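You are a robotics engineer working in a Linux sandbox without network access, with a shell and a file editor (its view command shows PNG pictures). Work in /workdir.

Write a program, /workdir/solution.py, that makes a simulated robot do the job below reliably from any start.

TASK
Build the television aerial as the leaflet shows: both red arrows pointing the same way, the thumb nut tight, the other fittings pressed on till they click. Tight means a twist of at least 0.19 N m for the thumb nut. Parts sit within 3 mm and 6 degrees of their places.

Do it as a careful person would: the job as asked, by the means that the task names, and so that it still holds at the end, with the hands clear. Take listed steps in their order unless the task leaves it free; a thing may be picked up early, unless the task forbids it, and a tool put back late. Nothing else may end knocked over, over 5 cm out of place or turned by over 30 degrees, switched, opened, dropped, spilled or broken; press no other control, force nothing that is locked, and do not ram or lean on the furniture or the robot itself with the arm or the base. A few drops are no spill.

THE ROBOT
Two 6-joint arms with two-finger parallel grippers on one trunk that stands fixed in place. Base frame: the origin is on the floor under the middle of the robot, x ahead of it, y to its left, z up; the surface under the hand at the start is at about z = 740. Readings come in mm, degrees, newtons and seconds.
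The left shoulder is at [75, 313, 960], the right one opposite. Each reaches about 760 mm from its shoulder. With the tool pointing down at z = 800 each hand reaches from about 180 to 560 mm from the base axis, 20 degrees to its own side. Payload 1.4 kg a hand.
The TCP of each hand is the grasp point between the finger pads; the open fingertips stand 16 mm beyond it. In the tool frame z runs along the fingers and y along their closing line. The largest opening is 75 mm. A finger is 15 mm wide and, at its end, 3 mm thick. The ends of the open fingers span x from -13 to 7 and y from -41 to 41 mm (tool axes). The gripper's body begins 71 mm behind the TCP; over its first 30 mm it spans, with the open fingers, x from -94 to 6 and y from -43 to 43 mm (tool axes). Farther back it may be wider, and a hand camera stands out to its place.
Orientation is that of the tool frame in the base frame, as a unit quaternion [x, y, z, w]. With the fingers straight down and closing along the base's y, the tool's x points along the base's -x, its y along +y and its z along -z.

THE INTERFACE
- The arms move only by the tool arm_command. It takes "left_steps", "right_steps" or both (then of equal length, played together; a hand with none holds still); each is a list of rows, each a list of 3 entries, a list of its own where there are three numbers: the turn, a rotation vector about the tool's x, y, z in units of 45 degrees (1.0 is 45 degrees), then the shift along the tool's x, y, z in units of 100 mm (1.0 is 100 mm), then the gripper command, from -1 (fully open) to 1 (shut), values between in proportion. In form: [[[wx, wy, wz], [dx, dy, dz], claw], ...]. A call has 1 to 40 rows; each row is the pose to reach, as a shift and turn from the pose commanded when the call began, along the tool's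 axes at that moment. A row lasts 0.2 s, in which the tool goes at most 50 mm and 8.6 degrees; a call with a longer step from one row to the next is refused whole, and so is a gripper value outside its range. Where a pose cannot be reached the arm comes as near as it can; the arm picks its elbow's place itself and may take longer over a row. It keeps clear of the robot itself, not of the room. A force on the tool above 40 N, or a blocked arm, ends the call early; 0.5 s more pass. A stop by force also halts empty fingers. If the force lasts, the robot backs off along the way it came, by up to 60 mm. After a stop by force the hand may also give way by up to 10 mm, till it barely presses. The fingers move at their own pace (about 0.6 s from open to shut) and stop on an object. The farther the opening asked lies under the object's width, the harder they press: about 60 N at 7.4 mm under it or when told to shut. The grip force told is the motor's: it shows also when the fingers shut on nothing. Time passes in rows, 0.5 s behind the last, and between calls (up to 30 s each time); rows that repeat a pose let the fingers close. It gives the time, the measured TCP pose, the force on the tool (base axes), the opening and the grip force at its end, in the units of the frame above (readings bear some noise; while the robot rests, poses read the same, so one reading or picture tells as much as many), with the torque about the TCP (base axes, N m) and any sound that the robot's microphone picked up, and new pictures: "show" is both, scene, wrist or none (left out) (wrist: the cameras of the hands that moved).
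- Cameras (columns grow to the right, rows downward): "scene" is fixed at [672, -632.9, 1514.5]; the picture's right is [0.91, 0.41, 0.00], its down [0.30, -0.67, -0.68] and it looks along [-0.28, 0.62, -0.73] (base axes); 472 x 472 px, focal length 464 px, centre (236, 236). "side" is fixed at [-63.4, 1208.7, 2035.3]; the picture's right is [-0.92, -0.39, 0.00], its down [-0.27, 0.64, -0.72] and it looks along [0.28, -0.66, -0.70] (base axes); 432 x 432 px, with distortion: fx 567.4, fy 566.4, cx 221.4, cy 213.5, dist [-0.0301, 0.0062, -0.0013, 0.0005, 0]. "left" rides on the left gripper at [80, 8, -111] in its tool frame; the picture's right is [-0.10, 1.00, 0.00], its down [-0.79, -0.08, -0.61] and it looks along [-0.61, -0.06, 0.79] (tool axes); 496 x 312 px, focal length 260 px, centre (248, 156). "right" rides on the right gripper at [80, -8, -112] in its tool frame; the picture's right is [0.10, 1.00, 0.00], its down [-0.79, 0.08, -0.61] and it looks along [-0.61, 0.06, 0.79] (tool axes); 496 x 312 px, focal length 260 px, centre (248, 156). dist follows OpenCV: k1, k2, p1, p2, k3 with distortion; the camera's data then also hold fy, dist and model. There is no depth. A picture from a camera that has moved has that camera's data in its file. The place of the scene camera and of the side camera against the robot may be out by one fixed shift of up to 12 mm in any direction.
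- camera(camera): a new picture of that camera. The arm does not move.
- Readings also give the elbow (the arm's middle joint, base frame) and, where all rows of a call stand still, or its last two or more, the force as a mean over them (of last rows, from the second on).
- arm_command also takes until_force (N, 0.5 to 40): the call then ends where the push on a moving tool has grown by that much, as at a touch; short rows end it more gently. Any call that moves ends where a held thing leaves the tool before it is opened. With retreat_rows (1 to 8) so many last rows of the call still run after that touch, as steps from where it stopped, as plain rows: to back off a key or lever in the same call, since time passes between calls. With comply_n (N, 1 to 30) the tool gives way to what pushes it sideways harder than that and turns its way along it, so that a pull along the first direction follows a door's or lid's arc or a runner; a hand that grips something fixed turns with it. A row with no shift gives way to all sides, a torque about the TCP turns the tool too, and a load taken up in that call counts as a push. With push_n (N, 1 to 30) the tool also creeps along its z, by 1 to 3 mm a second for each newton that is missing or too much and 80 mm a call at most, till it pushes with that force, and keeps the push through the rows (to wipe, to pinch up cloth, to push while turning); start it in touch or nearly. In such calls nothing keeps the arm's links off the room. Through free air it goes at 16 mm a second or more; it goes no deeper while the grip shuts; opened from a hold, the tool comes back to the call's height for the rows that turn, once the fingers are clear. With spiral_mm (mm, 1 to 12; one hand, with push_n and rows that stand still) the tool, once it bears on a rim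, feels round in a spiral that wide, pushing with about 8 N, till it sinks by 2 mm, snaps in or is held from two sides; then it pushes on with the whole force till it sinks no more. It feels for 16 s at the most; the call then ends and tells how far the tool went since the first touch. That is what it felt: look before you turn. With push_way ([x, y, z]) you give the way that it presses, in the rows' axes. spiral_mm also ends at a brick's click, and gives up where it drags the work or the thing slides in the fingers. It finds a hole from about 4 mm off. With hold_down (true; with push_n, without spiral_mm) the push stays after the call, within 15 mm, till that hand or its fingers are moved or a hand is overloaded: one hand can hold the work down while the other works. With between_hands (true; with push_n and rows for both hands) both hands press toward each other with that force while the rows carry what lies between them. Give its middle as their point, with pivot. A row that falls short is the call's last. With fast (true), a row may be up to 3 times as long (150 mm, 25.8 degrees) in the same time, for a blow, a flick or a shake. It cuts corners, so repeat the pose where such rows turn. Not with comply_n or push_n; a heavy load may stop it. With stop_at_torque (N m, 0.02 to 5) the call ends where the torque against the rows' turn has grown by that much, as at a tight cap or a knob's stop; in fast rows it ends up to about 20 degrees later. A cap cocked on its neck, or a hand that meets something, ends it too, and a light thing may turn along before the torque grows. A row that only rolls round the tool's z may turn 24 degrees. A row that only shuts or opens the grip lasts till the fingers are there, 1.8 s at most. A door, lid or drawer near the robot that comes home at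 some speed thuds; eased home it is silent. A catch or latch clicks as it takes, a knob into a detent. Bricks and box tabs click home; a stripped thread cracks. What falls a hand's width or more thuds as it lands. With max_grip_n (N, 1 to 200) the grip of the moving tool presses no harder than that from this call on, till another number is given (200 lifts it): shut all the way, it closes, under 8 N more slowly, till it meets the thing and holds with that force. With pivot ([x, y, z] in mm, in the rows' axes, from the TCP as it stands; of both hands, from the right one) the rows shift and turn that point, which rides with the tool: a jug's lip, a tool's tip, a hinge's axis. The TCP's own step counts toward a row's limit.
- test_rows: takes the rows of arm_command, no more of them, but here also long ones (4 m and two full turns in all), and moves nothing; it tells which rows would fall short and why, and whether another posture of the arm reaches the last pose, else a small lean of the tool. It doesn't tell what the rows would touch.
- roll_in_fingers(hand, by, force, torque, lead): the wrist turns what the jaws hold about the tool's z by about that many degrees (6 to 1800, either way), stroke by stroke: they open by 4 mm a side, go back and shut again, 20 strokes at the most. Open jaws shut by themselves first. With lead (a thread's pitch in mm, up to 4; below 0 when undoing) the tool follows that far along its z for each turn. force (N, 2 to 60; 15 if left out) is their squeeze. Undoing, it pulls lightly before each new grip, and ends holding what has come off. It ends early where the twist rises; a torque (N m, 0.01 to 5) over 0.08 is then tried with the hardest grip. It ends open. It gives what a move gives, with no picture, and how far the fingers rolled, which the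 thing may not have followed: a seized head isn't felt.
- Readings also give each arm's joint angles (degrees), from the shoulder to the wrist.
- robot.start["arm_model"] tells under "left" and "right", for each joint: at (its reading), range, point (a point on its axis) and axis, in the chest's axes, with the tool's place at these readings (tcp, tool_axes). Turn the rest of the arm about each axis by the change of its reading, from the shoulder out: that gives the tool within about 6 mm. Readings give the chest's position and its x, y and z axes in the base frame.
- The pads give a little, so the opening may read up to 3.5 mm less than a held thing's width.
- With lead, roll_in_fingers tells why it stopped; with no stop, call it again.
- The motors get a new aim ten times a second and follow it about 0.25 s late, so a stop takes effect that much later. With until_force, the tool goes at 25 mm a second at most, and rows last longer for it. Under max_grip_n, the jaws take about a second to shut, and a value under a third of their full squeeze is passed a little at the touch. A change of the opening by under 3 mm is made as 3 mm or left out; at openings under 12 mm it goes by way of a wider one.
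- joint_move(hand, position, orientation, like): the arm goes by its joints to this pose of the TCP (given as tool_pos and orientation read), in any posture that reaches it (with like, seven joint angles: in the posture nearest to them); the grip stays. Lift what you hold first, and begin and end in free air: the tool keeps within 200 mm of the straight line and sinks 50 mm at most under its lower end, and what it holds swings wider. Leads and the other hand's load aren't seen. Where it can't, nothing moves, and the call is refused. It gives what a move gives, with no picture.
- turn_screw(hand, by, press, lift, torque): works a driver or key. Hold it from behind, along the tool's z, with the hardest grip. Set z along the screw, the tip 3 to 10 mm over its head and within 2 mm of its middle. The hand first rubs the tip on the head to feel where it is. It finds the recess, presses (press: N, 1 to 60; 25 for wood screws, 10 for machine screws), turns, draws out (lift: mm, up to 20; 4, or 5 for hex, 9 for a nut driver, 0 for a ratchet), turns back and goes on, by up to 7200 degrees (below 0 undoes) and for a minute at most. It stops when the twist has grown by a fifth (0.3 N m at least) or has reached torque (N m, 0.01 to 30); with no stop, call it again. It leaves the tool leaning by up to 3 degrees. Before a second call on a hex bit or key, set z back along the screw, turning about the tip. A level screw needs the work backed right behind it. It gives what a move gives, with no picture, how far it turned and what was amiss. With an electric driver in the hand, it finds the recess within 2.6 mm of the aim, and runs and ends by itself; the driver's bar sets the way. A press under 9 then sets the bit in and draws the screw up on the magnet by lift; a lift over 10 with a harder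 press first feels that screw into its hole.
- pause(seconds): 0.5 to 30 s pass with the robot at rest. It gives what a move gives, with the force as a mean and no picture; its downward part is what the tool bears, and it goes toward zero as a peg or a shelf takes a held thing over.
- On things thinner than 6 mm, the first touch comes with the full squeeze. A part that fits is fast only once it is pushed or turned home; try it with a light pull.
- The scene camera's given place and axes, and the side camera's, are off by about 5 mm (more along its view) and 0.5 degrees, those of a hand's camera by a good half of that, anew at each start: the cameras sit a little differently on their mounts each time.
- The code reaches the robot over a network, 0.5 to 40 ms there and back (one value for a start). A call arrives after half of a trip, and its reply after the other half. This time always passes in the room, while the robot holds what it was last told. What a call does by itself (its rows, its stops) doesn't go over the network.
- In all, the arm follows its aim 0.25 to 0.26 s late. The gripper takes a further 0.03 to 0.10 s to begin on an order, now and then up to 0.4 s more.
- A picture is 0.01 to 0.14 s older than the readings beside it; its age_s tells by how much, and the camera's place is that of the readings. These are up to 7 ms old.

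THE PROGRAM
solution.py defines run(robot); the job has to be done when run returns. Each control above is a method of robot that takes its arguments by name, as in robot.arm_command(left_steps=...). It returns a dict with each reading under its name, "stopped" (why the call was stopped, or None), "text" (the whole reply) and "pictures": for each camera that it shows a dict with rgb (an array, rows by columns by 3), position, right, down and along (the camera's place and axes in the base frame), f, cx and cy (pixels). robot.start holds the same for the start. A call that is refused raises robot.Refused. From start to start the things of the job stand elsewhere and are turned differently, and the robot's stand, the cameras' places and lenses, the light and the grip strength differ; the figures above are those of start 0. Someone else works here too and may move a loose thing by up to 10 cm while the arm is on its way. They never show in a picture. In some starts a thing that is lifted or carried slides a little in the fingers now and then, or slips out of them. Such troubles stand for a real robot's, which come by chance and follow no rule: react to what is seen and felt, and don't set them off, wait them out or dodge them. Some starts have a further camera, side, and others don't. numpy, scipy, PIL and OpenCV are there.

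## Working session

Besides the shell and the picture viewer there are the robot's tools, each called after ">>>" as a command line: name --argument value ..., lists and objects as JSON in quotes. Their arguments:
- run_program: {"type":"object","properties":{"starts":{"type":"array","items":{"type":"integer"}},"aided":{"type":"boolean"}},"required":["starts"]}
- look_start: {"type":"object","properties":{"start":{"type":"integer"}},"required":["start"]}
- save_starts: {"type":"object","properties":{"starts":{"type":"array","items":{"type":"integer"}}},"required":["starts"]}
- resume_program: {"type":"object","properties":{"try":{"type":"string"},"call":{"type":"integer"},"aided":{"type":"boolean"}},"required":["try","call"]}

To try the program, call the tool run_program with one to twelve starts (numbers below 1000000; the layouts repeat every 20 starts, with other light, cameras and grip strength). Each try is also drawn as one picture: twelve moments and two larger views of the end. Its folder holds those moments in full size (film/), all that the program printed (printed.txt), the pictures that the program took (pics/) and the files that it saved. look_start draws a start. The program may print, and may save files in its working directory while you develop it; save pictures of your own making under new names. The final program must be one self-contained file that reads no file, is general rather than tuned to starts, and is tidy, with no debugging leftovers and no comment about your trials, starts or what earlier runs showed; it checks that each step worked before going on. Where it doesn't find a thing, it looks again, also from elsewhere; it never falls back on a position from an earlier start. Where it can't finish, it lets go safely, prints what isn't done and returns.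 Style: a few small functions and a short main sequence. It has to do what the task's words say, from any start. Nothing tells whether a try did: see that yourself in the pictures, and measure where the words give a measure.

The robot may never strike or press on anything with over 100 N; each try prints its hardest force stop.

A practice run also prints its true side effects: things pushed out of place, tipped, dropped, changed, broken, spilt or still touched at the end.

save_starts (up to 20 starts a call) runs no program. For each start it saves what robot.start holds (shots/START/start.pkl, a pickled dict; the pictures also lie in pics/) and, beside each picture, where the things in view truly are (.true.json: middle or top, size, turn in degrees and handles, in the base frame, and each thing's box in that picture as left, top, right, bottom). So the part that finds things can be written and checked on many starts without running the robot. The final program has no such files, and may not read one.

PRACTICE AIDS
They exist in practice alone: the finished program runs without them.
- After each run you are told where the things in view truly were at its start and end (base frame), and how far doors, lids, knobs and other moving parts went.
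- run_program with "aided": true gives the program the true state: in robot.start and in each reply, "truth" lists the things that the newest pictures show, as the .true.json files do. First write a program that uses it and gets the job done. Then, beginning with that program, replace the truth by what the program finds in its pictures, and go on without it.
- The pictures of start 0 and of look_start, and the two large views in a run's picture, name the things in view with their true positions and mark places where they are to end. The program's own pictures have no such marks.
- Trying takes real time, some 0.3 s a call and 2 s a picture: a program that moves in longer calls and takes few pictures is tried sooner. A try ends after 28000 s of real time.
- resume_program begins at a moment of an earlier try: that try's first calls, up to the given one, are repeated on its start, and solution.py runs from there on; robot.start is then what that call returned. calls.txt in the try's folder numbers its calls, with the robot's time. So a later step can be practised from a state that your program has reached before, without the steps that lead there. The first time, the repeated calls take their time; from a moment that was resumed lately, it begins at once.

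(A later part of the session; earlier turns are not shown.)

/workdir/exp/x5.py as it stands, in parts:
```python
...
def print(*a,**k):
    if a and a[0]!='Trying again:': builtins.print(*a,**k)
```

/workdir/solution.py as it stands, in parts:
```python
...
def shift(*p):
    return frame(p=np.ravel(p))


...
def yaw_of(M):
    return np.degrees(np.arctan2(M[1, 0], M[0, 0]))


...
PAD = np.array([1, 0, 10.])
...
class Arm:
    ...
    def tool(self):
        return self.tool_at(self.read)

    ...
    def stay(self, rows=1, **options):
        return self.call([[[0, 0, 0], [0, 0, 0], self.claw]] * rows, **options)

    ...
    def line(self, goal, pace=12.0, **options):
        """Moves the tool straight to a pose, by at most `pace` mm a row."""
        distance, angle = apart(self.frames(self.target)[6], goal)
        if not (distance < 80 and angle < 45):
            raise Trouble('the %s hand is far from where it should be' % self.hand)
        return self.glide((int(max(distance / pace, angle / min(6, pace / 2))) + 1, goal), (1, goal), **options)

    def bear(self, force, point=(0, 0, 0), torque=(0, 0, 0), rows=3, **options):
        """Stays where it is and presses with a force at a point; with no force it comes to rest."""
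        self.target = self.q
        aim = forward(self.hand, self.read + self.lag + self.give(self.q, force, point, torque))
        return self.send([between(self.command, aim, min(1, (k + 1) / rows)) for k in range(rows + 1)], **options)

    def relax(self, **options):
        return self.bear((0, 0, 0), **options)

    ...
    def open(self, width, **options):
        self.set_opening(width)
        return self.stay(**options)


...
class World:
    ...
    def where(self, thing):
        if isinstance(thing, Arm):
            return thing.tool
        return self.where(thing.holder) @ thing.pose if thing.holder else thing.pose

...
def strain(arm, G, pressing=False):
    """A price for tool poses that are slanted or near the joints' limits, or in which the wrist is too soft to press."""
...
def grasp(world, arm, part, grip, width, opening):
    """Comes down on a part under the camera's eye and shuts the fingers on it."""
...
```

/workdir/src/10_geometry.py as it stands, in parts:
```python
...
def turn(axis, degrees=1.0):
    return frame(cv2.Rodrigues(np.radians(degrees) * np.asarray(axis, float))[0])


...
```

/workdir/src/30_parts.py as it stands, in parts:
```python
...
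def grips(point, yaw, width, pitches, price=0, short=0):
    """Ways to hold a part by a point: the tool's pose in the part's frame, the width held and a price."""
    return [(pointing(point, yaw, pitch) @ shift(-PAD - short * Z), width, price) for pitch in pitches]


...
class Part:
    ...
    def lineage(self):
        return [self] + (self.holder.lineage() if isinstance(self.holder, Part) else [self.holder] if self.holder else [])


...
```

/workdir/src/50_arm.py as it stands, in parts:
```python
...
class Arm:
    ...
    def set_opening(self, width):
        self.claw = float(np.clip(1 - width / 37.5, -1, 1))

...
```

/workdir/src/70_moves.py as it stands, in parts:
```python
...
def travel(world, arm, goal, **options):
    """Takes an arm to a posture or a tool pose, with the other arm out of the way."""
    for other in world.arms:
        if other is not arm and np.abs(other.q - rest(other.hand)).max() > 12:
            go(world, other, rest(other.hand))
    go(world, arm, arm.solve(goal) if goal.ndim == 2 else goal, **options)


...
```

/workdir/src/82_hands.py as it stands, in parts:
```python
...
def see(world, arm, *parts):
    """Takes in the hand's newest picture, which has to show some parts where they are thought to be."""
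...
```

```bash
cd /workdir && cat exp/dbg.py; cat exp/x5.py; cat src/50_arm.py
```

```text
import time,traceback
W=[None]
def now(): return max(a.reply['t'] for a in W[0].arms)
D=np.array([1,1,1,57.3,57.3,57.3])
OUT=[]
import resource,signal
def _alarm(*a): raise TimeoutError('wall clock')
if not globals().get('LOUD'):
    try: resource.setrlimit(resource.RLIMIT_DATA,(1300<<20,1300<<20)); signal.signal(signal.SIGALRM,_alarm); signal.alarm(3000)
    except Exception as e: print('no guard',e)
T0=time.time()
def say(*a):
    if time.time()-T0>3000: raise TimeoutError('wall clock')
    OUT.append(' '.join(map(str,('%6.1f'%now(),*a))))
    if not globals().get('LOUD'): open('log.txt','a').write(OUT[-1]+'\n')
    if globals().get('LOUD'): print(OUT[-1],flush=True)
TAPE=[]; TF=None if globals().get('LOUD') else open('tape.tmp','wb')
class Recorder:
    def __init__(s,robot): s.robot=robot; s.start=robot.start; s.Refused=robot.Refused; s.note('start',{},robot.start)
    def note(s,name,k,r):
        c=dict(r); c['pictures']={n:{**p,'rgb':cv2.imencode('.png',p['rgb'])[1]} for n,p in (r.get('pictures') or {}).items() if n in SIDE}
        TAPE.append(name); pickle.dump((name,k,c),TF); return r
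    def __getattr__(s,name): return lambda **k:s.note(name,k,getattr(s.robot,name)(**k))
def dump():
    if globals().get('LOUD'): return
    print('rss %d MB cpu %d s wall %d s'%(resource.getrusage(0).ru_maxrss>>10,time.process_time(),time.time()-T0))
    open('log.txt','w').write('\n'.join(OUT)+'\n'); pickle.dump(LOG,open('log.pkl','wb')); LOG.clear()
    TF.close(); f=open('tape.tmp','rb'); pickle.dump([pickle.load(f) for _ in TAPE],open('tape.pkl','wb')); import os; os.remove('tape.tmp')
TH={}
_take=Arm.take
def _tk(self,reply):
    TH.update(truths(reply)); r=_take(self,reply)
    x=[l for l in reply['text'].split('\n') if l.startswith('heard')]
    if W[0] and (reply.get('stopped') or x or 'out of reach' in reply['text']): say('   !',self.hand,reply.get('stopped'),x,'out of reach' in reply['text'],self.force,self.width)
    return r
Arm.take=_tk
def centre(w,p):
    B=p.shape.boxes.reshape(-1,3); return apply(w.where(p),(B.min(0)+B.max(0))/2)
def tru(n):
    t=TH.get(n); return t and 'T(%d %d %d y%d t%d z%d)'%(*t['centre'],t['yaw'],t['tilt'],t['foot_top_z'][0])
def est(w,p):
    if p not in w.known(): return p.name+':none'
    M=w.where(p); return '%s(%d %d %d y%d t%d)'%(p.name,*np.rint(centre(w,p)),round(yaw_of(M)),round(np.degrees(np.arccos(np.clip(M[2,2],-1,1)))))
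def wrap(name,after=None,before=None):
    f=globals()[name]
    def g(*a,**k):
        if before: before(*a,**k)
        t=time.process_time(); r=f(*a,**k); g.cpu=time.process_time()-t
        if after: after(r,*a,**k)
        return r
    globals()[name]=g
QS=[]
_track=World.track
def _tr(self,view,part,*a,**k):
    r=_track(self,view,part,*a,**k); QS.append((part.name[:4],r[0])); return r
World.track=_tr
_pic=World.picture
def _pc(self,arm):
    v=_pic(self,arm); QS.clear(); keep(v,'',poses={p.name:self.where(p) for p in self.known()},white=arm.white); LOG[-1]['rgb']=cv2.imencode('.png',v.rgb)[1]; return v
World.picture=_pc
def stamp():
    w=W[0]
    if LOG and w:
        a=w.arms[LOG[-1]['hand']=='right']; LOG[-1].update(after={p.name:w.where(p) for p in w.known()},cam2=a.tool@a.mount,mount=a.mount)
_c2=Arm.call
def _call2(self,*a,**k):
    if LOG and 'after' not in LOG[-1]: stamp()
    return _c2(self,*a,**k)
Arm.call=_call2
def qs(): return '#%d '%(len(LOG)-1)+' '.join('%s%.2f'%q for q in dict(QS).items() if q[1] and q[0] not in('fitt','rod '))
def seat_of(world,part):
    now=world.where(part); seat=min(world.where(part.base)@part.seat@part.turns,key=lambda M:apart(M,now)[1])
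    return seat@turn(Z,yaw_of(inv(seat)@now)) if len(part.turns)>2 else seat
def err(w,p): return gap(seat_of(w,p),w.where(p))*D
wrap('survey',lambda r,w:say('survey',*[est(w,p) for p in w.parts.values()]))
wrap('examine',lambda r,w,p:say('examine',r,est(w,p),tru(p.name),'#%d'%(len(LOG)-1),FIT[0] and 'q%.2f lead%.2f odds%.1f n%d'%(FIT[0].quality,min(FIT[0].lead,9),FIT[0].odds,len(FIT[0].views))) or FIT.__setitem__(0,None))
FIT=[None]; wrap('find',lambda r,*a,**k:FIT.__setitem__(0,r))
REH=[0]
def _plan(R,w,p):
    r=R[0]
    if not REH[0] and r: say('plan',p.name,r.arm.hand,'final' if r.settled is None else ('stage',r.target[:3,3].round(),round(r.settled[2,2],1)),r.width,r.openings,r.arm.solve(w.where(p)@r.grip).round(),r.arm.solve(r.target@r.grip).round(),'cpu%.1f'%plan.cpu)
wrap('plan',_plan)
wrap('choose_place',lambda r,*a:(REH.__setitem__(0,0),say('place',a[-1],r,'cpu%.0f'%choose_place.cpu)),lambda *a:REH.__setitem__(0,1))
wrap('recover',None,lambda w,p,t:say('TROUBLE',t,est(w,p),tru(p.name)))
wrap('holds_fast',lambda r,p:say('  fast',r,err(W[0],p),tru(p.name)))
wrap('twist',lambda r,w,a,g,y,l,**o:o.get('free',1) or say('  twist',round(y[0]),round(y[-1]),round(l,1),a.torque,a.force,tru('nut')))
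wrap('confirm',lambda r,w,p:say('  confirm',r,qs(),err(w,p)))
wrap('see',lambda r,w,a,*p,**k:p and not a.load and say('  see',qs()))
wrap('see_load',lambda r,w,a,*p,**k:say('  load',qs(),gap(a.grip0,a.load.pose)*D,a.width))
wrap('take_hold',lambda r,w,a,p,g:(setattr(a,'grip0',p.pose),say('  hold',a.width,a.force,gap(inv(g),p.pose)*D)))
def rel(w,p):
    B=w.parts['boom'] if p.base.name in('boom','dipole') else w.parts['foot']; b=B.name
    if p.name not in TH or b not in TH: return ''
    return 'estErr',(centre(w,p)-centre(w,B)-np.subtract(TH[p.name]['centre'],TH[b]['centre'])).round(1)
_sl=see_load
def see_load(w,a,*o,**k):
    _sl(w,a,*o,**k)
    if o: OUT[-1]+=' '+str(rel(w,a.load)[1:])
wrap('hover',lambda r,w,p,g:say('  above',miss(w,p,g)*D,(p.holder.target-p.holder.q)))
wrap('wipe',lambda r,w,p,*x:say('  wiped',err(w,p),p.holder.force),lambda w,p,*x:say('  rim',err(w,p),p.holder.force,tru(p.name)))
wrap('tamp',lambda r,w,p:say('  tamped',r,err(w,p),tru(p.name)))
if globals().get('LOUD'):
    _fo=Arm.follow; Arm.follow=lambda *a,**k:_fo(*a,**k) or True
wrap('enter',lambda r,w,p,*a:say('  entered',err(w,p),p.holder.force))
wrap('press',lambda r,a,*x:say('  pressed',r,a.load and err(W[0],a.load)))
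wrap('fit_on',lambda r,w,p,*l:say('SITS',est(w,p),tru(p.name),err(w,p)))
wrap('slide_foot',lambda r,w,path,a,g,*x:say('slid',a.hand,path[0],path[-1],'slant%d'%np.degrees(np.arccos(-g[2,2])),est(w,w.parts['foot']),tru('foot')))
def save(w,tag=''):
    S=dict(P=w.P,area=w.area,fence=w.fence,tag=tag,TH=TH,arms=[{k:v for k,v in vars(a).items() if k not in('robot','reply','view','load')} for a in w.arms],
           parts={n:(p.pose,p.last,getattr(p.holder,'name',None),p.fitted) for n,p in w.parts.items()})
    say('SAVED',tag,'call',len(TAPE)-1)
    if not globals().get('LOUD'): pickle.dump(S,open('state_%.1f.pkl'%now(),'wb'))
def load_state(w,f):
    S=pickle.load(open(f,'rb')); w.P,w.area,w.fence=S['P'],S['area'],S['fence']; TH.update(S['TH'])
    for a,d in zip(w.arms,S['arms']): vars(a).update(d)
    for n,(pose,last,h,*f) in S['parts'].items(): p=w.parts[n]; p.pose,p.last,p.holder,p.fitted=pose,last,h and w.parts[h],f[0] if f else bool(h)
    return S['tag']
def restore(robot):
    w=W[0]=World(robot if globals().get('LOUD') else Recorder(robot)); t=robot.start['t']
    if t<5: return w,None
    fs=[(abs(float(f.split('state_')[1][:-4])-t),f) for f in glob.glob('/workdir/runs/*/state_*.pkl')]
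    fs=[(d+sum(abs(np.subtract(a['read'],b.read)).max() for a,b in zip(pickle.load(open(f,'rb'))['arms'],w.arms)),f) for d,f in fs if d<6]
    d,f=min(fs,key=lambda x:(round(x[0],1),[-ord(c) for c in x[1]])); print('restored',f,round(d,2))
    assert d<8
    reads=[a.read for a in w.arms]; tag=load_state(w,f)
    for a,q in zip(w.arms,reads): a.read=q
    return w,tag
# drops every part once
DROPPED=set()
def drop(w,p):
    a=p.holder; seed=int(abs(w.parts['fittings board'].pose[0,3])*1000)%997
    if p.name in DROPPED or (p.name=='mast' and seed%2) or p.name in SKIP: return
    COUNT.append(1)
    if p.name!='nut' or len(COUNT)>5: DROPPED.add(p.name)
    q=a.solve(shift(0,0,95-p.depth)@a.tool)
    if a.leeway(q)<0: q=lifted(a,a.q,a.tool[2,3]+95-p.depth)
    if w.room(a,q,w.hand(a),w.obstacles(a,now=True))<5: return
    a.sweep([a.q,q]); say('DROP',p.name,tru(p.name))
    a.load=None; a.open(a.width+5); a.load=p
    try: a.open(0)
    finally:
        import re as _r; m=_r.search(r' t(\d+)',str(tru(p.name)))
        if m and int(m[1])>140: DROPPED.add(p.name)
COUNT=[]
SKIP=()
_arrive,_setdown=arrive,set_down
def arrive(w,p,s): drop(w,p); return _arrive(w,p,s)
def run(robot):
    try:
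        w,tag=restore(robot); K=w.parts
        steps=[('survey',lambda:survey(w))]+[(n,lambda n=n:persist(w,K[n],move)) for n in ORDER]; steps.insert(2,('foot',lambda:persist(w,K['foot'],bring_foot)))
        names=[s[0] for s in steps]
        for n,f in steps[names.index(tag)+1 if tag else 0:names.index(tag)+2]:
            try: n=='lid' and 'nolid' in DROPPED or f()
            except Trouble as e:
                say('FAILED',n,e,tru(n)); print('FAILED',n,e)
                if n in('survey','mast','foot','boom'): raise
                stand_clear(w)
                if n=='dipole': DROPPED.add('nolid')
            save(w,n)
        stand_clear(w)
    except Exception as e: globals()['T0']+=100; say(''.join(l for l in traceback.format_exc().splitlines(True) if '^^' not in l)); print(repr(e))
    finally: dump()
import builtins
def print(*a,**k):
    if a and a[0]!='Trying again:': builtins.print(*a,**k)


# ---------------------------------------------------------------- arms

FRICTION = np.array([.1, .15, .15, .12, .12, .15])
STIFFNESS = np.radians([80, 80, 80, 10, 10, 10])
SAG = np.array([0, .23, .1, .75, 1., 0])
EMPTY = 1.5
BEND = np.array([0, -.49, 1, -.51, 0, 0])


def nominal_mount(hand):
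    s = SIDE[hand]
    along = unit(np.array([-.6084, -.0599 * s, .7914]))
    right = unit(np.cross([-.7875, -.0775 * s, -.6113], along))
    return frame(np.c_[right, np.cross(along, right), along], (80.2, 7.9 * s, -111.5))


class Arm:
    """One arm. Each true joint angle is the read one plus four errors: play, a fixed offset, a sag
    under the hand's weight and a drift over its range. The arm's base may be shifted too."""

    def __init__(self, robot, hand, state):
        self.robot, self.hand, self.state = robot, hand, state
        self.errors = np.array([0 * SAG, 0 * SAG, SAG, 0 * SAG])
        self.origin, self.mount = np.zeros(3), nominal_mount(hand)
        self.lag, self.way, self.travel = np.zeros(6), np.zeros(6), 0.0
        self.read, self.load, self.claw, self.clicked = None, None, -1.0, False
        self.view = self.white = self.held = None
        self.unsure = False
        self.take(robot.start)
        self.command, self.target = forward(hand, self.read), self.q

    def take(self, reply):
        x = np.array(reply[self.hand + '_orientation'], float)
        pose = shift(reply[self.hand + '_tool_pos']) @ turn(unit(x[:3]), 2 * np.degrees(np.arctan2(norm(x[:3]), x[3])))
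        q = inverse(self.hand, pose)
        if self.read is not None:
            self.travel += np.abs(q - self.read).max()
        self.read, self.reply, self.width = q, reply, reply[self.hand + '_width']
        self.force, self.torque = np.array(reply[self.hand + '_ft_force']), np.array(reply[self.hand + '_torque'])
        for sound in re.findall('snap|click|pop', ''.join(re.findall('^heard.*', reply['text'], re.M))):
            self.clicked = sound != 'pop'
        return reply

    def give(self, q, force, point=(0, 0, 0), torque=(0, 0, 0)):
        """How far the joints' aims must lead for the tool to press with a force at a point of its frame."""
        F = self.frames(q)
        moments = np.cross(apply(F[6], point) - F[:6, :3, 3], force) / 1000 + torque
        return (F[range(6), :3, JOINT_AXES] * moments).sum(1) / STIFFNESS

    def rebase(self):
        """Works out the commanded pose from the motors' load, after a call that chose its own end."""
        self.stay(4)
        lead = self.give(self.q, -self.force, torque=-self.torque)
        self.anchor(lead)
        self.unsure = True

    def anchor(self, lead):
        self.command, self.target, self.lag = forward(self.hand, self.read + lead), self.q, np.zeros(6)

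    def causes(self, q):
        """What each of the four errors is multiplied by in a posture."""
        F = np.array(chain(self.hand, q))
        arms, axes = apply(F[5], 90 * Z) - F[:6, :3, 3], F[range(6), :3, JOINT_AXES]
        levers = (axes[:, 1] * arms[:, 0] - axes[:, 0] * arms[:, 1] - [0, 350, 300, 0, 0, 0]) / 100
        return np.array([np.ones(6), np.ones(6), levers, (q - [0, 15, 100, 50, 0, 0]) / 60])

    def error(self, q):
        return (self.errors * self.causes(q)).sum(0)

    def frames(self, q):
        return shift(self.origin) @ np.array(chain(self.hand, q))

    def solve(self, G):
        return inverse(self.hand, shift(-self.origin) @ G)

    def leeway(self, q):
        """Degrees left before a joint's limit."""
        read = q - self.errors[1]
        return np.minimum(read - LOW, HIGH - read).min(-1)

    def tool_at(self, read):
        return self.frames(read + self.error(read))[6]

    @property
    def q(self):
        return self.read + self.error(self.read)

    @property
    def tool(self):
        return self.tool_at(self.read)

    def call(self, rows, show=None, **options):
        if show:
            options['show'] = 'wrist'
        reply = self.take(self.robot.arm_command(**{self.hand + '_steps': rows}, **options))
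        if self.load and self.width < max(self.held - 4, EMPTY):
            part, self.load = self.load, None
            self.rebase()
            if self.width > EMPTY:
                self.load, self.held = part, self.width
            raise Astray(part, 'has slipped')
        return reply

    def stay(self, rows=1, **options):
        return self.call([[[0, 0, 0], [0, 0, 0], self.claw]] * rows, **options)

    def send(self, aims, **options):
        """Commands tool poses, one a row, or more where a step is too long. False if the arm fell short."""
        poses = [self.command]
        for aim in aims:
            last = poses[-1]
            n = int(max(np.divide(apart(last, aim), (48, 8.3)))) + 1
            poses += [between(last, aim, (k + 1) / n) for k in range(n)]
        for k in range(1, len(poses), 40):
            steps = [gap(self.command, pose) for pose in poses[k:k + 40]]
            self.command = poses[k:k + 40][-1]
            reply = self.call([[(np.degrees(g[3:]) / 45).tolist(), (g[:3] / 100).tolist(), self.claw] for g in steps],
                              **(options if k + 40 >= len(poses) else {}))
            if reply['stopped'] or 'out of reach' in reply['text']:
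                self.rebase()
                return False
        return True

    def follow(self, targets, free=True, push=(0, 0, 0), point=(0, 0, 0), **options):
        """Runs through true joint angles, allowing for friction. What is out of reach is given up in reach,
        not in height. In free air the arm's lag is measured anew."""
        aims, last, error = [], self.target, self.error(self.read)
        for q in targets:
            self.way, last = np.where(np.abs(q - last) > .04, np.sign(q - last), self.way), q
            error = self.error(q - error)
            aim = q - error + self.lag + FRICTION * self.way + self.give(q, push, point)
            aim += max(0, LOW[2] - aim[2]) * BEND
            aims.append(forward(self.hand, np.clip(aim, LOW, HIGH)))
        self.target = last
        if not self.send(aims, **options):
            return False
        if free:
            miss = np.abs(last - self.q).max()
            self.lag = self.lag + .6 * (last - self.q) / max(1, miss)
            self.lag /= max(1, np.abs(self.lag).max() / 1.8)
            return miss < 2.5
        return True

    def glide(self, *legs, **options):
        """Moves the tool through straight legs, each a number of rows and the pose that it ends in."""
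        poses = [self.frames(self.target)[6]]
        for rows, goal in legs:
            poses += [between(poses[-1], goal, (k + 1) / rows) for k in range(rows)]
        return self.follow(self.solve(np.array(poses[1:])), **options)

    def line(self, goal, pace=12.0, **options):
        """Moves the tool straight to a pose, by at most `pace` mm a row."""
        distance, angle = apart(self.frames(self.target)[6], goal)
        if not (distance < 80 and angle < 45):
            raise Trouble('the %s hand is far from where it should be' % self.hand)
        return self.glide((int(max(distance / pace, angle / min(6, pace / 2))) + 1, goal), (1, goal), **options)

    def bear(self, force, point=(0, 0, 0), torque=(0, 0, 0), rows=3, **options):
        """Stays where it is and presses with a force at a point; with no force it comes to rest."""
        self.target = self.q
        aim = forward(self.hand, self.read + self.lag + self.give(self.q, force, point, torque))
        return self.send([between(self.command, aim, min(1, (k + 1) / rows)) for k in range(rows + 1)], **options)

    def relax(self, **options):
        return self.bear((0, 0, 0), **options)

    def sweep(self, path, **options):
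        """Moves through postures by the joints, easing into each. A doubtful record of the command drifts on the way."""
        targets = []
        for a, b in zip(path, path[1:]):
            stations = [forward(self.hand, q) for q in np.linspace(a, b, 7)]
            distance, angle = np.max([apart(A, B) for A, B in zip(stations, stations[1:])], 0) * 6
            n = int(max(distance / 36, angle / 7)) + 1
            targets += [a + (b - a) * t for t in np.r_[np.arange(1, n) / n, 1 - .35 / n, 1]]
        arrived = self.follow(targets + targets[-1:], **options)
        if arrived and self.unsure and np.abs(inverse(self.hand, self.command) - self.read).max() > 1:
            self.anchor(FRICTION * self.way)
        return arrived

    def set_opening(self, width):
        self.claw = float(np.clip(1 - width / 37.5, -1, 1))

    def open(self, width, **options):
        self.set_opening(width)
        return self.stay(**options)
```

```bash
cd /workdir && cat src/89_job.py; sed -n 125,223p src/30_parts.py; grep SAVED runs/046_start45/log.txt runs/046_start42/log.txt | head -30
```

```text
# ---------------------------------------------------------------- the job

def move(world, part):
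    """Makes one move with a part: to its seat, or to a place from where it can be taken better.
    Tells whether the part is fitted."""
    seated = part.holder is part.base
    if seated and part.name == 'nut':
        tighten(world, part)
        return True
    if part.holder is None:
        locate(world, part)
    leg = plan(world, part)[0]
    if leg is None:
        examine_neighbours(world, part)
        raise Trouble('no way was found to move the %s' % part.name)
    part.leg = leg
    if leg.arm.load is None:
        pick_up(world, part, leg, not seated)
        if not seated and apart(inv(part.pose), leg.grip)[1] > 6:
            leg = part.leg = plan(world, part)[0] or leg
    if leg.settled is not None:
        set_down(world, part, leg)
    elif part.name == 'nut':
        start_nut(world, part, leg)
    else:
        fit_on(world, part, leg, seated)
        return True
    return False


def withdraw(world):
    """Takes the hands a little away from whatever they are near."""
    for arm in world.arms:
        arm.lag = np.zeros(6)
        arm.relax()
        near = world.room(arm, arm.q, world.hand(arm), world.obstacles(arm, now=True)) < 10
        if not arm.load and (near or arm.claw == 1):
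            arm.open(max(arm.width + 8, 30))
        if near:
            arm.line(shift(30 * Z) @ arm.tool if arm.load else arm.tool @ shift(-30 * Z), 6, free=False)


def put_aside(world, part):
    """Sets a held part down wherever there is room."""
    for anyhow in (False, True):
        leg = Planner(world, part, [world.where(part)] * 2 + waystations(world, part, anyhow), aside=True).solve()[0]
        if leg:
            part.leg = leg
            return set_down(world, part, leg)
    raise Trouble('there is no place to put the %s down' % part.name)


def recover(world, part, trouble):
    """Gets ready to go on after a mishap."""
    if part.leg:
        part.failures.append(part.leg)
    lost, held = getattr(trouble, 'part', None), any(arm.load for arm in world.arms)
    if lost is part and part.holder and not held:
        world.forget(part)
    withdraw(world)
    if lost not in (None, part) or part.base is None:
        world.jostle(0, 0)
        if lost and lost.holder:
            world.loosen(lost, spread(.7, .7, .7, 1, 1, 3))
        locate(world, world.parts['foot'])
    elif held:
        put_aside(world, part)


def persist(world, part, action):
    """Repeats an action on a part till it tells that it is done, and tries again where something goes wrong."""
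    trouble, deadline = None, world.time() + 1500
    for _ in range(20):
        if world.time() > deadline:
            break
        try:
            if trouble:
                recover(world, part, trouble)
            trouble = None
            if action(world, part):
                part.fitted = True
                return
        except Trouble as mishap:
            print('Trying again:', mishap)
            trouble = mishap
    raise Trouble('the %s could not be put in place' % part.name)


def stand_clear(world):
    """Puts down what is still held and takes both hands away."""
    for arm in world.arms:
        try:
            withdraw(world)
            if arm.load:
                put_aside(world, arm.load)
            go(world, arm, rest(arm.hand))
        except (Trouble, world.robot.Refused) as trouble:
            print('While standing clear:', trouble)
    ways = []
    for middle, axes, half in zip(*as_boxes(apply(pose, part.shape.boxes))):
        axis, count = axes[:, half.argmax()], int(half.max() / 14) + 1
        if 1.5 < half.min() and np.median(half) < 3 and half.max() > 20 and abs(axis[2]) < .5:
            heading = turn(Z, np.degrees(np.arctan2(axis[1], axis[0]))) @ turn(Y, -np.degrees(np.arcsin(axis[2])))
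            ways += [(inv(pose) @ shift(middle + along * axis) @ heading @ turn(X, lean) @ grip, *rest)
                     for along in np.linspace(9 - half.max(), half.max() - 9, min(count, 3)) for lean in (-15, 0, 15)
                     for yaw in (0, 180) for grip, *rest in grips((0, 0, 0), yaw, 2 * half.min(), (-20, 5, 30), 60, 2)]
    return ways


def ways_to_hold(name):
    across, along, every, upright = 0, 90, range(-170, 181, 10), range(-30, 61, 10)
    if name in ROD_LENGTHS:
        corners = [a * s for a in (0, 15, 30, 39, 48, 57, 66, 114, 123, 132, 141, 150, 165) for s in (1, -1)][1:]
        return (grips((0, 0, 13), along, 14, upright) + grips((0, 0, 13), across, 20, corners, 25, 9.6)
                + by_the_ends(12, 24, (50, 56, 65, 77, 90, 103, 115, 124, 130)))
    return dict(
        boom=shallow(2.7, across, 22, range(-20, 41, 10)) + shallow(2.7, 180, 22, range(-20, 41, 10))
        + [(pointing((0, 0, 9.3 + abs(lean) / 10), yaw, pitch, lean) @ shift(-PAD), 22, 20 + 3 * abs(lean))
           for yaw in (0, 180) for pitch in (0, 12) for lean in (-14, -7, 7, 14)]
        + [way for x in (-24, 24) for yaw in (0, 180) for way in by_the_ends(6, 12, (-15, 0, 15, 30), x, yaw, 7.5)],
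        mast=grips((0, 0, 92), across, 15.6, every) + grips((0, 0, 92), along, 24.6, every)
        + grips((0, 0, 96), across, 15.6, every, 12, 3) + grips((0, 0, 60), across, 15.6, every, 8)
        + grips((0, 0, 60), along, 24.6, every, 8),
        dipole=grips((0, 0, 11), along, 35.6, upright) + grips((0, 0, 3.5), across, 48, range(120, 241, 10), 30)
        + by_the_ends(11.8, 23.6, (65, 77, 90, 103, 115), short=12),
        reflector=grips((0, 0, 82), along, 9.6, upright) + grips((0, 0, 90), across, 15, upright)
        + grips((0, 0, 90), across, 15, every, 20, 2),
        lid=shallow(7, along, 35.7, range(-20, 41, 10)) + shallow(7, across, 47.8, range(-20, 41, 10))
        + grips((0, 0, 9), along, 35.7, every, 30) + grips((0, 0, 9), across, 47.8, every, 30),
        washer=shallow(.8, across, 25, (0, -8, 8, 16, 24, 32)),
        nut=grips((0, 0, 10), across, 26.3, range(-10, 31, 10)) + grips((0, 0, 9), across, 26.3, every, 20, 2)
        + by_the_ends(7, 14, [0]),
        knob=shallow(4.5, across, 23.2, range(-30, 41, 10)) + grips((0, 0, 8), across, 23.2, every, 10, 2)
        + by_the_ends(8, 16, [0])).get(name, [])


# Colours as shares of the table's, each with the range of brightness that it is seen in.
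GREY, BLACK, WOOD = ((.62, .65, .7), .25, .82), ((.15, .14, .13), 0, .3), ((.65, .48, .34), .2, .75)
PAINT = dict(red=((.81, .26, .23), .1, .8), orange=((.97, .51, .17), .15, .9), yellow=((1.05, .89, .27), .2, 1.2),
             green=((.3, .56, .29), .08, .7), blue=((.33, .45, .79), .12, .9), purple=((.45, .3, .62), .1, .8),
             white=((.94, .94, .93), .35, 1.6))


class Part:
    """A thing of the kit. Its pose is given in the frame of the arm or part that holds it, if there is one."""

    def __init__(self, name, shape, symmetry, colours, falls=(), body=0, arrow=None, tip=0, home=None):
        self.name, self.shape, self.colours, self.arrow = name, shape, colours, arrow
        self.ways, self.cues, self.tip, self.home = ways_to_hold(name), cues_of(name), tip, home
        self.turns = np.array([turn(Z, a) for a in np.arange(symmetry) * 360 / symmetry])
        self.plain = .6 if name in ('dipole', 'reflector') else .85 if name in ROD_LENGTHS else 1
        self.body = shape.boxes[body]
        self.middle, self.top = self.body.mean(0), 17 if name == 'dipole' else shape.boxes[..., 2].max()
        self.rests = [self.resting(M) for M in (np.eye(4), *falls)]
        self.leans = [self.resting(turn(Y, angle)) for angle in (68, 112) if name in ROD_LENGTHS]
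        self.pose = self.holder = self.state = self.last = self.shadow = self.leg = None
        self.fitted, self.sought, self.failures = False, False, []
        self.base, self.seat, self.depth, self.catch = None, None, 0, name not in ('boom', 'washer', 'nut')

    def resting(self, M):
        """The part turned by M, standing on z = 0 with its middle over the origin."""
        M = M @ shift(-self.middle)
        return shift(0, 0, -apply(M, self.shape.boxes)[..., 2].min()) @ M

    def flipped(self, pose, axis=Y):
        return pose @ shift(self.middle) @ turn(axis, 180) @ shift(-self.middle)

    def place(self):
        """Where the part belongs, in the frame of the foot."""
        return self.base.place() @ self.seat if self.base else np.eye(4)

    def lineage(self):
        return [self] + (self.holder.lineage() if isinstance(self.holder, Part) else [self.holder] if self.holder else [])


def make_kit():
    SIDEWAYS, FORWARD, OVER = turn(X, 90), turn(Y, 90), turn(X, 180)
    parts = [
        Part('foot', foot_shape(), 1, [GREY, PAINT['red']], arrow=(58, 0, 28.4)),
        Part('fittings board', fittings_board_shape(), 1, [WOOD]),
        Part('rod board', rod_board_shape(), 2, [WOOD]),
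        Part('boom', boom_shape(), 1, [GREY, PAINT['red']], (SIDEWAYS, inv(SIDEWAYS), OVER), arrow=(23.7, 0, 12.1), tip=42),
        Part('dipole', dipole_shape(), 2, [BLACK, PAINT['green']], (OVER, FORWARD), tip=42, home=shift(40, 0, 8)),
        Part('mast', mast_shape(), 2, [BLACK], (SIDEWAYS, FORWARD), home=shift(-55, 80.3, 8) @ turn(Z, 90)),
        Part('reflector', reflector_shape(), 2, [BLACK], (FORWARD,), body=1, home=shift(120, 0, 8)),
        Part('knob', knob_shape(), 24, [((.25, .56, .58), .1, .9)], (SIDEWAYS, OVER), tip=20),
        Part('lid', lid_shape(), 2, [((.43, .44, .48), .1, .62)], (OVER, SIDEWAYS, FORWARD)),
        Part('nut', nut_shape(), 24, [((.28, .28, .29), 0, .45), PAINT['yellow']], (OVER, SIDEWAYS), tip=20),
        Part('washer', washer_shape(), 24, [((.86, .88, .91), .4, 3)])]
    parts += [Part(name, rod_shape(length), 2, [PAINT[name]], (FORWARD, OVER), tip=15)
              for name, length in ROD_LENGTHS.items()]
    kit = {part.name: part for part in parts}
    places = [('mast', 'foot', (0, 0, 8.3), 20), ('knob', 'foot', (-62, -15, 28.5), 10.5), ('boom', 'mast', (0, 0, 109.5), 11),
              ('washer', 'boom', (0, 0, 12), 11.3), ('nut', 'boom', (0, 0, 16.6), 7.4), ('lid', 'dipole', (0, 0, 20.2), 3.4)]
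    for name, base, seat, depth in places + [(name, 'boom', (x, 0, 12), 6.4) for name, x in STUDS.items()]:
        kit[name].base, kit[name].seat, kit[name].depth = kit[base], shift(seat), depth
    return kit
runs/046_start45/log.txt:  30.7 SAVED survey call 15
runs/046_start45/log.txt:  99.9 SAVED mast call 38
runs/046_start45/log.txt: 144.1 SAVED foot call 49
runs/046_start45/log.txt: 188.2 SAVED knob call 72
runs/046_start45/log.txt: 255.3 SAVED boom call 103
runs/046_start45/log.txt: 294.3 SAVED washer call 122
runs/046_start45/log.txt: 575.2 SAVED nut call 267
runs/046_start45/log.txt: 617.9 SAVED dipole call 291
runs/046_start45/log.txt: 663.1 SAVED reflector call 314
runs/046_start45/log.txt: 700.8 SAVED lid call 332
runs/046_start45/log.txt: 809.7 SAVED red call 385
runs/046_start45/log.txt: 862.4 SAVED orange call 407
runs/046_start45/log.txt: 925.4 SAVED yellow call 439
runs/046_start45/log.txt: 997.2 SAVED green call 474
runs/046_start45/log.txt:1081.3 SAVED blue call 511
runs/046_start45/log.txt:1125.8 SAVED purple call 534
runs/046_start45/log.txt:1202.4 SAVED white call 572
runs/046_start42/log.txt:  31.6 SAVED survey call 15
runs/046_start42/log.txt: 106.5 SAVED mast call 40
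runs/046_start42/log.txt: 176.5 SAVED foot call 63
runs/046_start42/log.txt: 219.1 SAVED knob call 84
runs/046_start42/log.txt: 272.6 SAVED boom call 106
runs/046_start42/log.txt: 310.0 SAVED washer call 125
runs/046_start42/log.txt: 620.0 SAVED nut call 301
runs/046_start42/log.txt: 717.9 SAVED dipole call 358
runs/046_start42/log.txt: 779.4 SAVED reflector call 387
runs/046_start42/log.txt: 829.6 SAVED lid call 408
runs/046_start42/log.txt: 897.7 SAVED red call 443
runs/046_start42/log.txt: 953.4 SAVED orange call 464
runs/046_start42/log.txt:1053.5 SAVED yellow call 516
```

```bash
cd /workdir && cp solution.py exp/bak/solution_054.py && cat > exp/x6.py <<'E'
LAST='boom'
def after(w):
    p=w.parts['boom']; a=w.arms[0]
    best=min(((strain(a,w.where(p)@g,True)+c,i) for i,(g,wd,c) in enumerate(p.ways[:14])))
    g,wd,_=p.ways[best[1]]
    grasp(w,a,p,g,wd,38)
    def st(tag): a.stay(2,show=True); print(tag,a.force,a.torque,a.tool[:3,3],round(yaw_of(a.tool),1),tru('boom'),tru('mast'),tru('foot'))
    a.relax(); st('held')
    for tq in (.1,.2,-.1,-.2):
        a.bear((0,0,0),PAD,(0,0,tq)); st('torque %.1f'%tq)
    a.relax()
    for f in (2,4,6,8,11):
        a.bear(f*Z,PAD); st('pull %d'%f)
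        if TH['boom']['centre'][2]>871: break
    a.relax(); a.open(38)
    a.line(a.tool@shift(0,0,-40),8,free=False)
E
./mk dbg r1 x6
```

```text
(no output)
```

>>> resume_program --try "046_start42" --call 106 --aided true

```text
start 42: the program ran to its end; ended at 312 s after 29 calls; force stops 0; side effects: none; picture: runs/055_start42/film.png
truly, at the start (base frame, mm): aerial foot middle [509.0, 52.0, 759.0], turned -76.0 degrees; aerial boom middle [321.0, 117.0, 749.0], turned -91.0 degrees; thick washer middle [336.0, -275.0, 750.0], turned 162.0 degrees; aerial mast middle [385.0, -140.0, 815.0], turned -91.0 degrees; gain knob middle [423.0, -345.0, 748.0], turned -151.0 degrees; thumb nut middle [369.0, -200.0, 755.0], turned -33.0 degrees; reflector grid middle [559.0, -222.0, 797.0], turned -1.0 degrees; loop dipole middle [479.0, -221.0, 760.0], turned -1.0 degrees; dipole lid middle [394.0, -260.0, 754.0], turned -1.0 degrees; director rod middle [401.0, 425.0, 760.0], turned 2.0 degrees; director rod middle [527.0, 428.0, 760.0], turned 2.0 degrees; director rod middle [359.0, 424.0, 760.0], turned 2.0 degrees; director rod middle [480.0, 442.0, 755.0], turned 24.0 degrees; director rod middle [317.0, 422.0, 760.0], turned 2.0 degrees; director rod middle [443.0, 426.0, 760.0], turned 2.0 degrees; director rod middle [574.0, 381.0, 755.0], turned 166.0 degrees
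truly, at the end (base frame, mm): aerial foot middle [450.0, 61.0, 759.0], turned 66.0 degrees; aerial boom middle [451.0, 64.0, 868.0], turned 66.0 degrees; thick washer middle [336.0, -275.0, 750.0], turned 162.0 degrees; aerial mast middle [450.0, 61.0, 815.0], turned 65.0 degrees; gain knob middle [438.0, -2.0, 776.0], turned -114.0 degrees; thumb nut middle [369.0, -200.0, 755.0], turned -33.0 degrees; reflector grid middle [559.0, -222.0, 797.0], turned -1.0 degrees; loop dipole middle [479.0, -221.0, 760.0], turned -1.0 degrees; dipole lid middle [394.0, -260.0, 754.0], turned -1.0 degrees; director rod middle [401.0, 425.0, 760.0], turned 2.0 degrees; director rod middle [527.0, 428.0, 760.0], turned 2.0 degrees; director rod middle [359.0, 424.0, 760.0], turned 2.0 degrees; director rod middle [480.0, 442.0, 755.0], turned 24.0 degrees; director rod middle [317.0, 422.0, 760.0], turned 2.0 degrees; director rod middle [443.0, 426.0, 760.0], turned 2.0 degrees; director rod middle [574.0, 381.0, 755.0], turned 166.0 degrees
restored /workdir/runs/046_start42/state_272.6.pkl 0.17
held [-1.3  0.9 -1.6] [-0.01  0.   -0.03] [451.52  66.92 875.93] -114.3 T(451 64 868 y65 t0 z858) T(450 61 815 y65 t0 z748) T(450 61 759 y66 t0 z740)
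torque 0.1 [ 1.6 -1.3  0.6] [ 0.03  0.01 -0.03] [451.91  67.2  876.23] -114.0 T(451 64 868 y65 t0 z858) T(450 61 815 y65 t0 z748) T(450 61 759 y66 t0 z740)
torque 0.2 [-0.8 -0.2 -0.4] [ 0.01 -0.03 -0.02] [452.21  67.45 876.25] -113.2 T(451 63 868 y66 t1 z858) T(450 61 815 y65 t0 z748) T(450 61 759 y66 t0 z740)
torque -0.1 [-2.   0.4  0.2] [ 0.01 -0.01  0.02] [451.63  67.27 876.25] -113.7 T(451 64 868 y66 t1 z858) T(450 61 815 y65 t0 z748) T(450 61 759 y66 t0 z740)
torque -0.2 [0.  0.8 0. ] [0.01 0.02 0.  ] [451.14  66.54 876.13] -114.9 T(451 64 868 y65 t0 z858) T(450 61 815 y65 t0 z748) T(450 61 759 y66 t0 z740)
pull 2 [ 2.  -0.5 -1.6] [ 0.05  0.02 -0.03] [451.35  66.27 876.42] -115.1 T(451 63 868 y64 t0 z858) T(450 61 815 y65 t0 z748) T(450 61 759 y66 t0 z740)
pull 4 [-1.   0.4 -1.8] [-0.02 -0.01  0.02] [452.1   65.96 883.19] -115.1 T(451 63 874 y64 t0 z864) T(450 61 815 y65 t0 z748) T(450 61 759 y66 t0 z740)
rss 72 MB cpu 1 s wall 92 s
```

>>> resume_program --try "046_start45" --call 103 --aided true

```text
start 45: the program ran to its end; ended at 295 s after 29 calls; force stops 0; side effects: none; picture: runs/056_start45/film.png
truly, at the start (base frame, mm): aerial foot middle [456.0, -41.0, 759.0], turned -52.0 degrees; aerial boom middle [267.0, 8.0, 749.0], turned -87.0 degrees; thick washer middle [334.0, -392.0, 750.0], turned 133.0 degrees; aerial mast middle [330.0, -248.0, 815.0], turned -90.0 degrees; gain knob middle [254.0, -211.0, 753.0], turned -2.0 degrees; thumb nut middle [270.0, -338.0, 755.0], turned 90.0 degrees; reflector grid middle [505.0, -328.0, 797.0], turned 0.0 degrees; loop dipole middle [420.0, -296.0, 760.0], turned 165.0 degrees; dipole lid middle [325.0, -322.0, 754.0], turned 171.0 degrees; director rod middle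 [354.0, 327.0, 760.0], turned -5.0 degrees; director rod middle [480.0, 316.0, 760.0], turned -5.0 degrees; director rod middle [313.0, 331.0, 760.0], turned -5.0 degrees; director rod middle [438.0, 320.0, 760.0], turned -5.0 degrees; director rod middle [232.0, 367.0, 747.0], turned -3.0 degrees; director rod middle [396.0, 323.0, 760.0], turned -5.0 degrees; director rod middle [540.0, 338.0, 755.0], turned -4.0 degrees
truly, at the end (base frame, mm): aerial foot middle [408.0, 38.0, 759.0], turned 66.0 degrees; aerial boom middle [409.0, 40.0, 868.0], turned 67.0 degrees; thick washer middle [334.0, -392.0, 750.0], turned 133.0 degrees; aerial mast middle [408.0, 38.0, 815.0], turned 66.0 degrees; gain knob middle [397.0, -25.0, 776.0], turned -133.0 degrees; thumb nut middle [270.0, -338.0, 755.0], turned 90.0 degrees; reflector grid middle [505.0, -328.0, 797.0], turned 0.0 degrees; loop dipole middle [420.0, -296.0, 760.0], turned 165.0 degrees; dipole lid middle [325.0, -322.0, 754.0], turned 171.0 degrees; director rod middle [354.0, 327.0, 760.0], turned -5.0 degrees; director rod middle [480.0, 316.0, 760.0], turned -5.0 degrees; director rod middle [313.0, 331.0, 760.0], turned -5.0 degrees; director rod middle [438.0, 320.0, 760.0], turned -5.0 degrees; director rod middle [232.0, 367.0, 747.0], turned -3.0 degrees; director rod middle [396.0, 323.0, 760.0], turned -5.0 degrees; director rod middle [540.0, 338.0, 755.0], turned -4.0 degrees
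restored /workdir/runs/046_start45/state_255.3.pkl 0.14
held [-0.7  0.5 -1.1] [-0.02  0.    0.01] [405.2   35.41 873.75] -113.3 T(409 40 868 y67 t0 z858) T(408 38 815 y66 t0 z748) T(408 38 759 y66 t0 z740)
torque 0.1 [-0.9  0.9  1. ] [-0.02 -0.03  0.01] [405.89  35.6  873.86] -113.0 T(409 40 868 y67 t0 z858) T(408 38 815 y66 t0 z748) T(408 38 759 y66 t0 z740)
torque 0.2 [-1.1  0.5 -0.3] [-0.03 -0.04 -0.06] [405.72  35.47 873.87] -112.1 T(409 40 868 y68 t0 z858) T(408 38 815 y66 t0 z748) T(408 38 759 y66 t0 z740)
torque -0.1 [-1.5  1.4 -0.2] [-0.04  0.01  0.  ] [405.13  35.08 873.96] -112.7 T(409 40 868 y68 t0 z858) T(408 38 815 y66 t0 z748) T(408 38 759 y66 t0 z740)
torque -0.2 [ 1.4  0.1 -0.4] [-0.01  0.02  0.01] [404.04  34.6  873.84] -113.9 T(409 40 868 y66 t0 z858) T(408 38 815 y66 t0 z748) T(408 38 759 y66 t0 z740)
pull 2 [ 0.6  0.6 -0.2] [-0.02 -0.02 -0.02] [404.03  34.6  875.85] -113.8 T(409 40 869 y66 t0 z859) T(408 38 815 y66 t0 z748) T(408 38 759 y66 t0 z740)
pull 4 [ 0.3  0.  -2.3] [-0.03 -0.05 -0.02] [404.65  33.89 880.44] -113.7 T(409 40 874 y67 t0 z863) T(408 38 815 y66 t0 z748) T(408 38 759 y66 t0 z740)
rss 73 MB cpu 1 s wall 100 s
```

```bash
cd /workdir && cat > exp/x7.py <<'E'
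LAST='nut'
def after(w):
    p=w.parts['boom']; a=w.arms[0]
    ways=[g for x in (120,-120,90,-90) for yaw in (0,180) for g,*_ in grips((x,0,6),yaw,12,(0,10,20,30))]
    best=min(((strain(a,w.where(p)@g,True),i) for i,g in enumerate(ways)))
    g=ways[best[1]]; print(best,g[:3,3])
    a.set_opening(36); travel(w,a,w.where(p)@g@shift(0,0,-40),show=True); see(w,a,*p.lineage()[::-1])
    a.line(w.where(p)@g,4); a.open(0)
    def st(tag): a.stay(2,show=True); print(tag,a.force,a.width,'boom',*[TH['boom'][k] for k in('centre','yaw','foot_top_z')],'mast',TH['mast']['yaw'],'foot',TH['foot']['yaw'],TH['foot']['foot_top_z'],'washer',TH['washer']['yaw'],'nut',TH['nut']['yaw'])
    a.relax(); st('held')
    B=w.where(p)
    for d in (2,4,6,8,4,0,-4,-8,-12,-6,0):
        a.line(B@turn(Z,d)@g,2,free=False); st('turn %d'%d)
    a.relax(); a.open(38)
    a.line(a.tool@shift(0,0,-40),8,free=False)
E
./mk dbg r1 x7
```

```text
(no output)
```

>>> resume_program --try "046_start42" --call 301 --aided true

```text
start 42: the program ran to its end; ended at 679 s after 37 calls; force stops 0; side effects: none; picture: runs/057_start42/film.png
truly, at the start (base frame, mm): aerial foot middle [509.0, 52.0, 759.0], turned -76.0 degrees; aerial boom middle [321.0, 117.0, 749.0], turned -91.0 degrees; thick washer middle [336.0, -275.0, 750.0], turned 162.0 degrees; aerial mast middle [385.0, -140.0, 815.0], turned -91.0 degrees; gain knob middle [423.0, -345.0, 748.0], turned -151.0 degrees; thumb nut middle [369.0, -200.0, 755.0], turned -33.0 degrees; reflector grid middle [559.0, -222.0, 797.0], turned -1.0 degrees; loop dipole middle [479.0, -221.0, 760.0], turned -1.0 degrees; dipole lid middle [394.0, -260.0, 754.0], turned -1.0 degrees; director rod middle [401.0, 425.0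, 760.0], turned 2.0 degrees; director rod middle [527.0, 428.0, 760.0], turned 2.0 degrees; director rod middle [359.0, 424.0, 760.0], turned 2.0 degrees; director rod middle [480.0, 442.0, 755.0], turned 24.0 degrees; director rod middle [317.0, 422.0, 760.0], turned 2.0 degrees; director rod middle [443.0, 426.0, 760.0], turned 2.0 degrees; director rod middle [574.0, 381.0, 755.0], turned 166.0 degrees
truly, at the end (base frame, mm): aerial foot middle [455.0, 63.0, 759.0], turned 61.0 degrees; aerial boom middle [456.0, 66.0, 867.0], turned 60.0 degrees; thick washer middle [455.0, 63.0, 872.0], turned 160.0 degrees; aerial mast middle [455.0, 63.0, 815.0], turned 61.0 degrees; gain knob middle [438.0, 1.0, 776.0], turned -119.0 degrees; thumb nut middle [455.0, 63.0, 882.0], turned -53.0 degrees; reflector grid middle [559.0, -222.0, 797.0], turned -1.0 degrees; loop dipole middle [479.0, -221.0, 760.0], turned -1.0 degrees; dipole lid middle [347.0, -249.0, 754.0], turned -5.0 degrees; director rod middle [401.0, 425.0, 760.0], turned 2.0 degrees; director rod middle [527.0, 428.0, 760.0], turned 2.0 degrees; director rod middle [359.0, 424.0, 760.0], turned 2.0 degrees; director rod middle [480.0, 442.0, 755.0], turned 24.0 degrees; director rod middle [317.0, 422.0, 760.0], turned 2.0 degrees; director rod middle [443.0, 426.0, 760.0], turned 2.0 degrees; director rod middle [574.0, 381.0, 755.0], turned 166.0 degrees
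restored /workdir/runs/046_start42/state_620.0.pkl 0.25
(array(6.28), 3) [115.87   0.    15.16]
held [ 0.  -0.1  0.5] 21.4 boom [451.0, 64.0, 867.0] 61.0 [858.0, 877.0] mast 65.0 foot 66.0 [740.0, 779.0] washer 160.0 nut -54.0
turn 2 [-1.2  0.7  0.1] 21.4 boom [451.0, 64.0, 867.0] 62.0 [858.0, 877.0] mast 65.0 foot 66.0 [740.0, 779.0] washer 161.0 nut -53.0
turn 4 [-0.6  1.1  0.2] 21.4 boom [451.0, 63.0, 867.0] 64.0 [858.0, 877.0] mast 65.0 foot 66.0 [740.0, 779.0] washer 162.0 nut -51.0
turn 6 [0.3 1.4 0.3] 21.4 boom [451.0, 64.0, 867.0] 66.0 [858.0, 877.0] mast 65.0 foot 66.0 [740.0, 779.0] washer 164.0 nut -50.0
turn 8 [0.  0.6 0.2] 21.4 boom [451.0, 64.0, 867.0] 68.0 [857.0, 877.0] mast 65.0 foot 66.0 [740.0, 779.0] washer 166.0 nut -48.0
turn 4 [-2.8  1.7  0.2] 21.4 boom [451.0, 64.0, 867.0] 66.0 [858.0, 877.0] mast 65.0 foot 66.0 [740.0, 779.0] washer 164.0 nut -49.0
turn 0 [-1.8 -0.3  0.4] 21.4 boom [453.0, 64.0, 867.0] 62.0 [858.0, 877.0] mast 65.0 foot 65.0 [740.0, 779.0] washer 161.0 nut -52.0
turn -4 [-3.  -0.2  0. ] 21.4 boom [453.0, 64.0, 867.0] 59.0 [857.0, 877.0] mast 64.0 foot 65.0 [740.0, 779.0] washer 158.0 nut -54.0
turn -8 [-1.4 -0.4  0.2] 21.4 boom [455.0, 65.0, 867.0] 56.0 [858.0, 877.0] mast 63.0 foot 63.0 [740.0, 779.0] washer 155.0 nut -57.0
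turn -12 [-2.9  0.6 -0.2] 21.4 boom [457.0, 65.0, 867.0] 53.0 [858.0, 877.0] mast 61.0 foot 61.0 [740.0, 779.0] washer 153.0 nut -59.0
turn -6 [0.6 0.  0.7] 21.4 boom [456.0, 65.0, 867.0] 55.0 [858.0, 877.0] mast 61.0 foot 61.0 [740.0, 779.0] washer 155.0 nut -57.0
turn 0 [1.8 1.2 0.6] 21.3 boom [456.0, 66.0, 867.0] 60.0 [857.0, 877.0] mast 61.0 foot 61.0 [740.0, 779.0] washer 159.0 nut -53.0
rss 71 MB cpu 2 s wall 179 s
```

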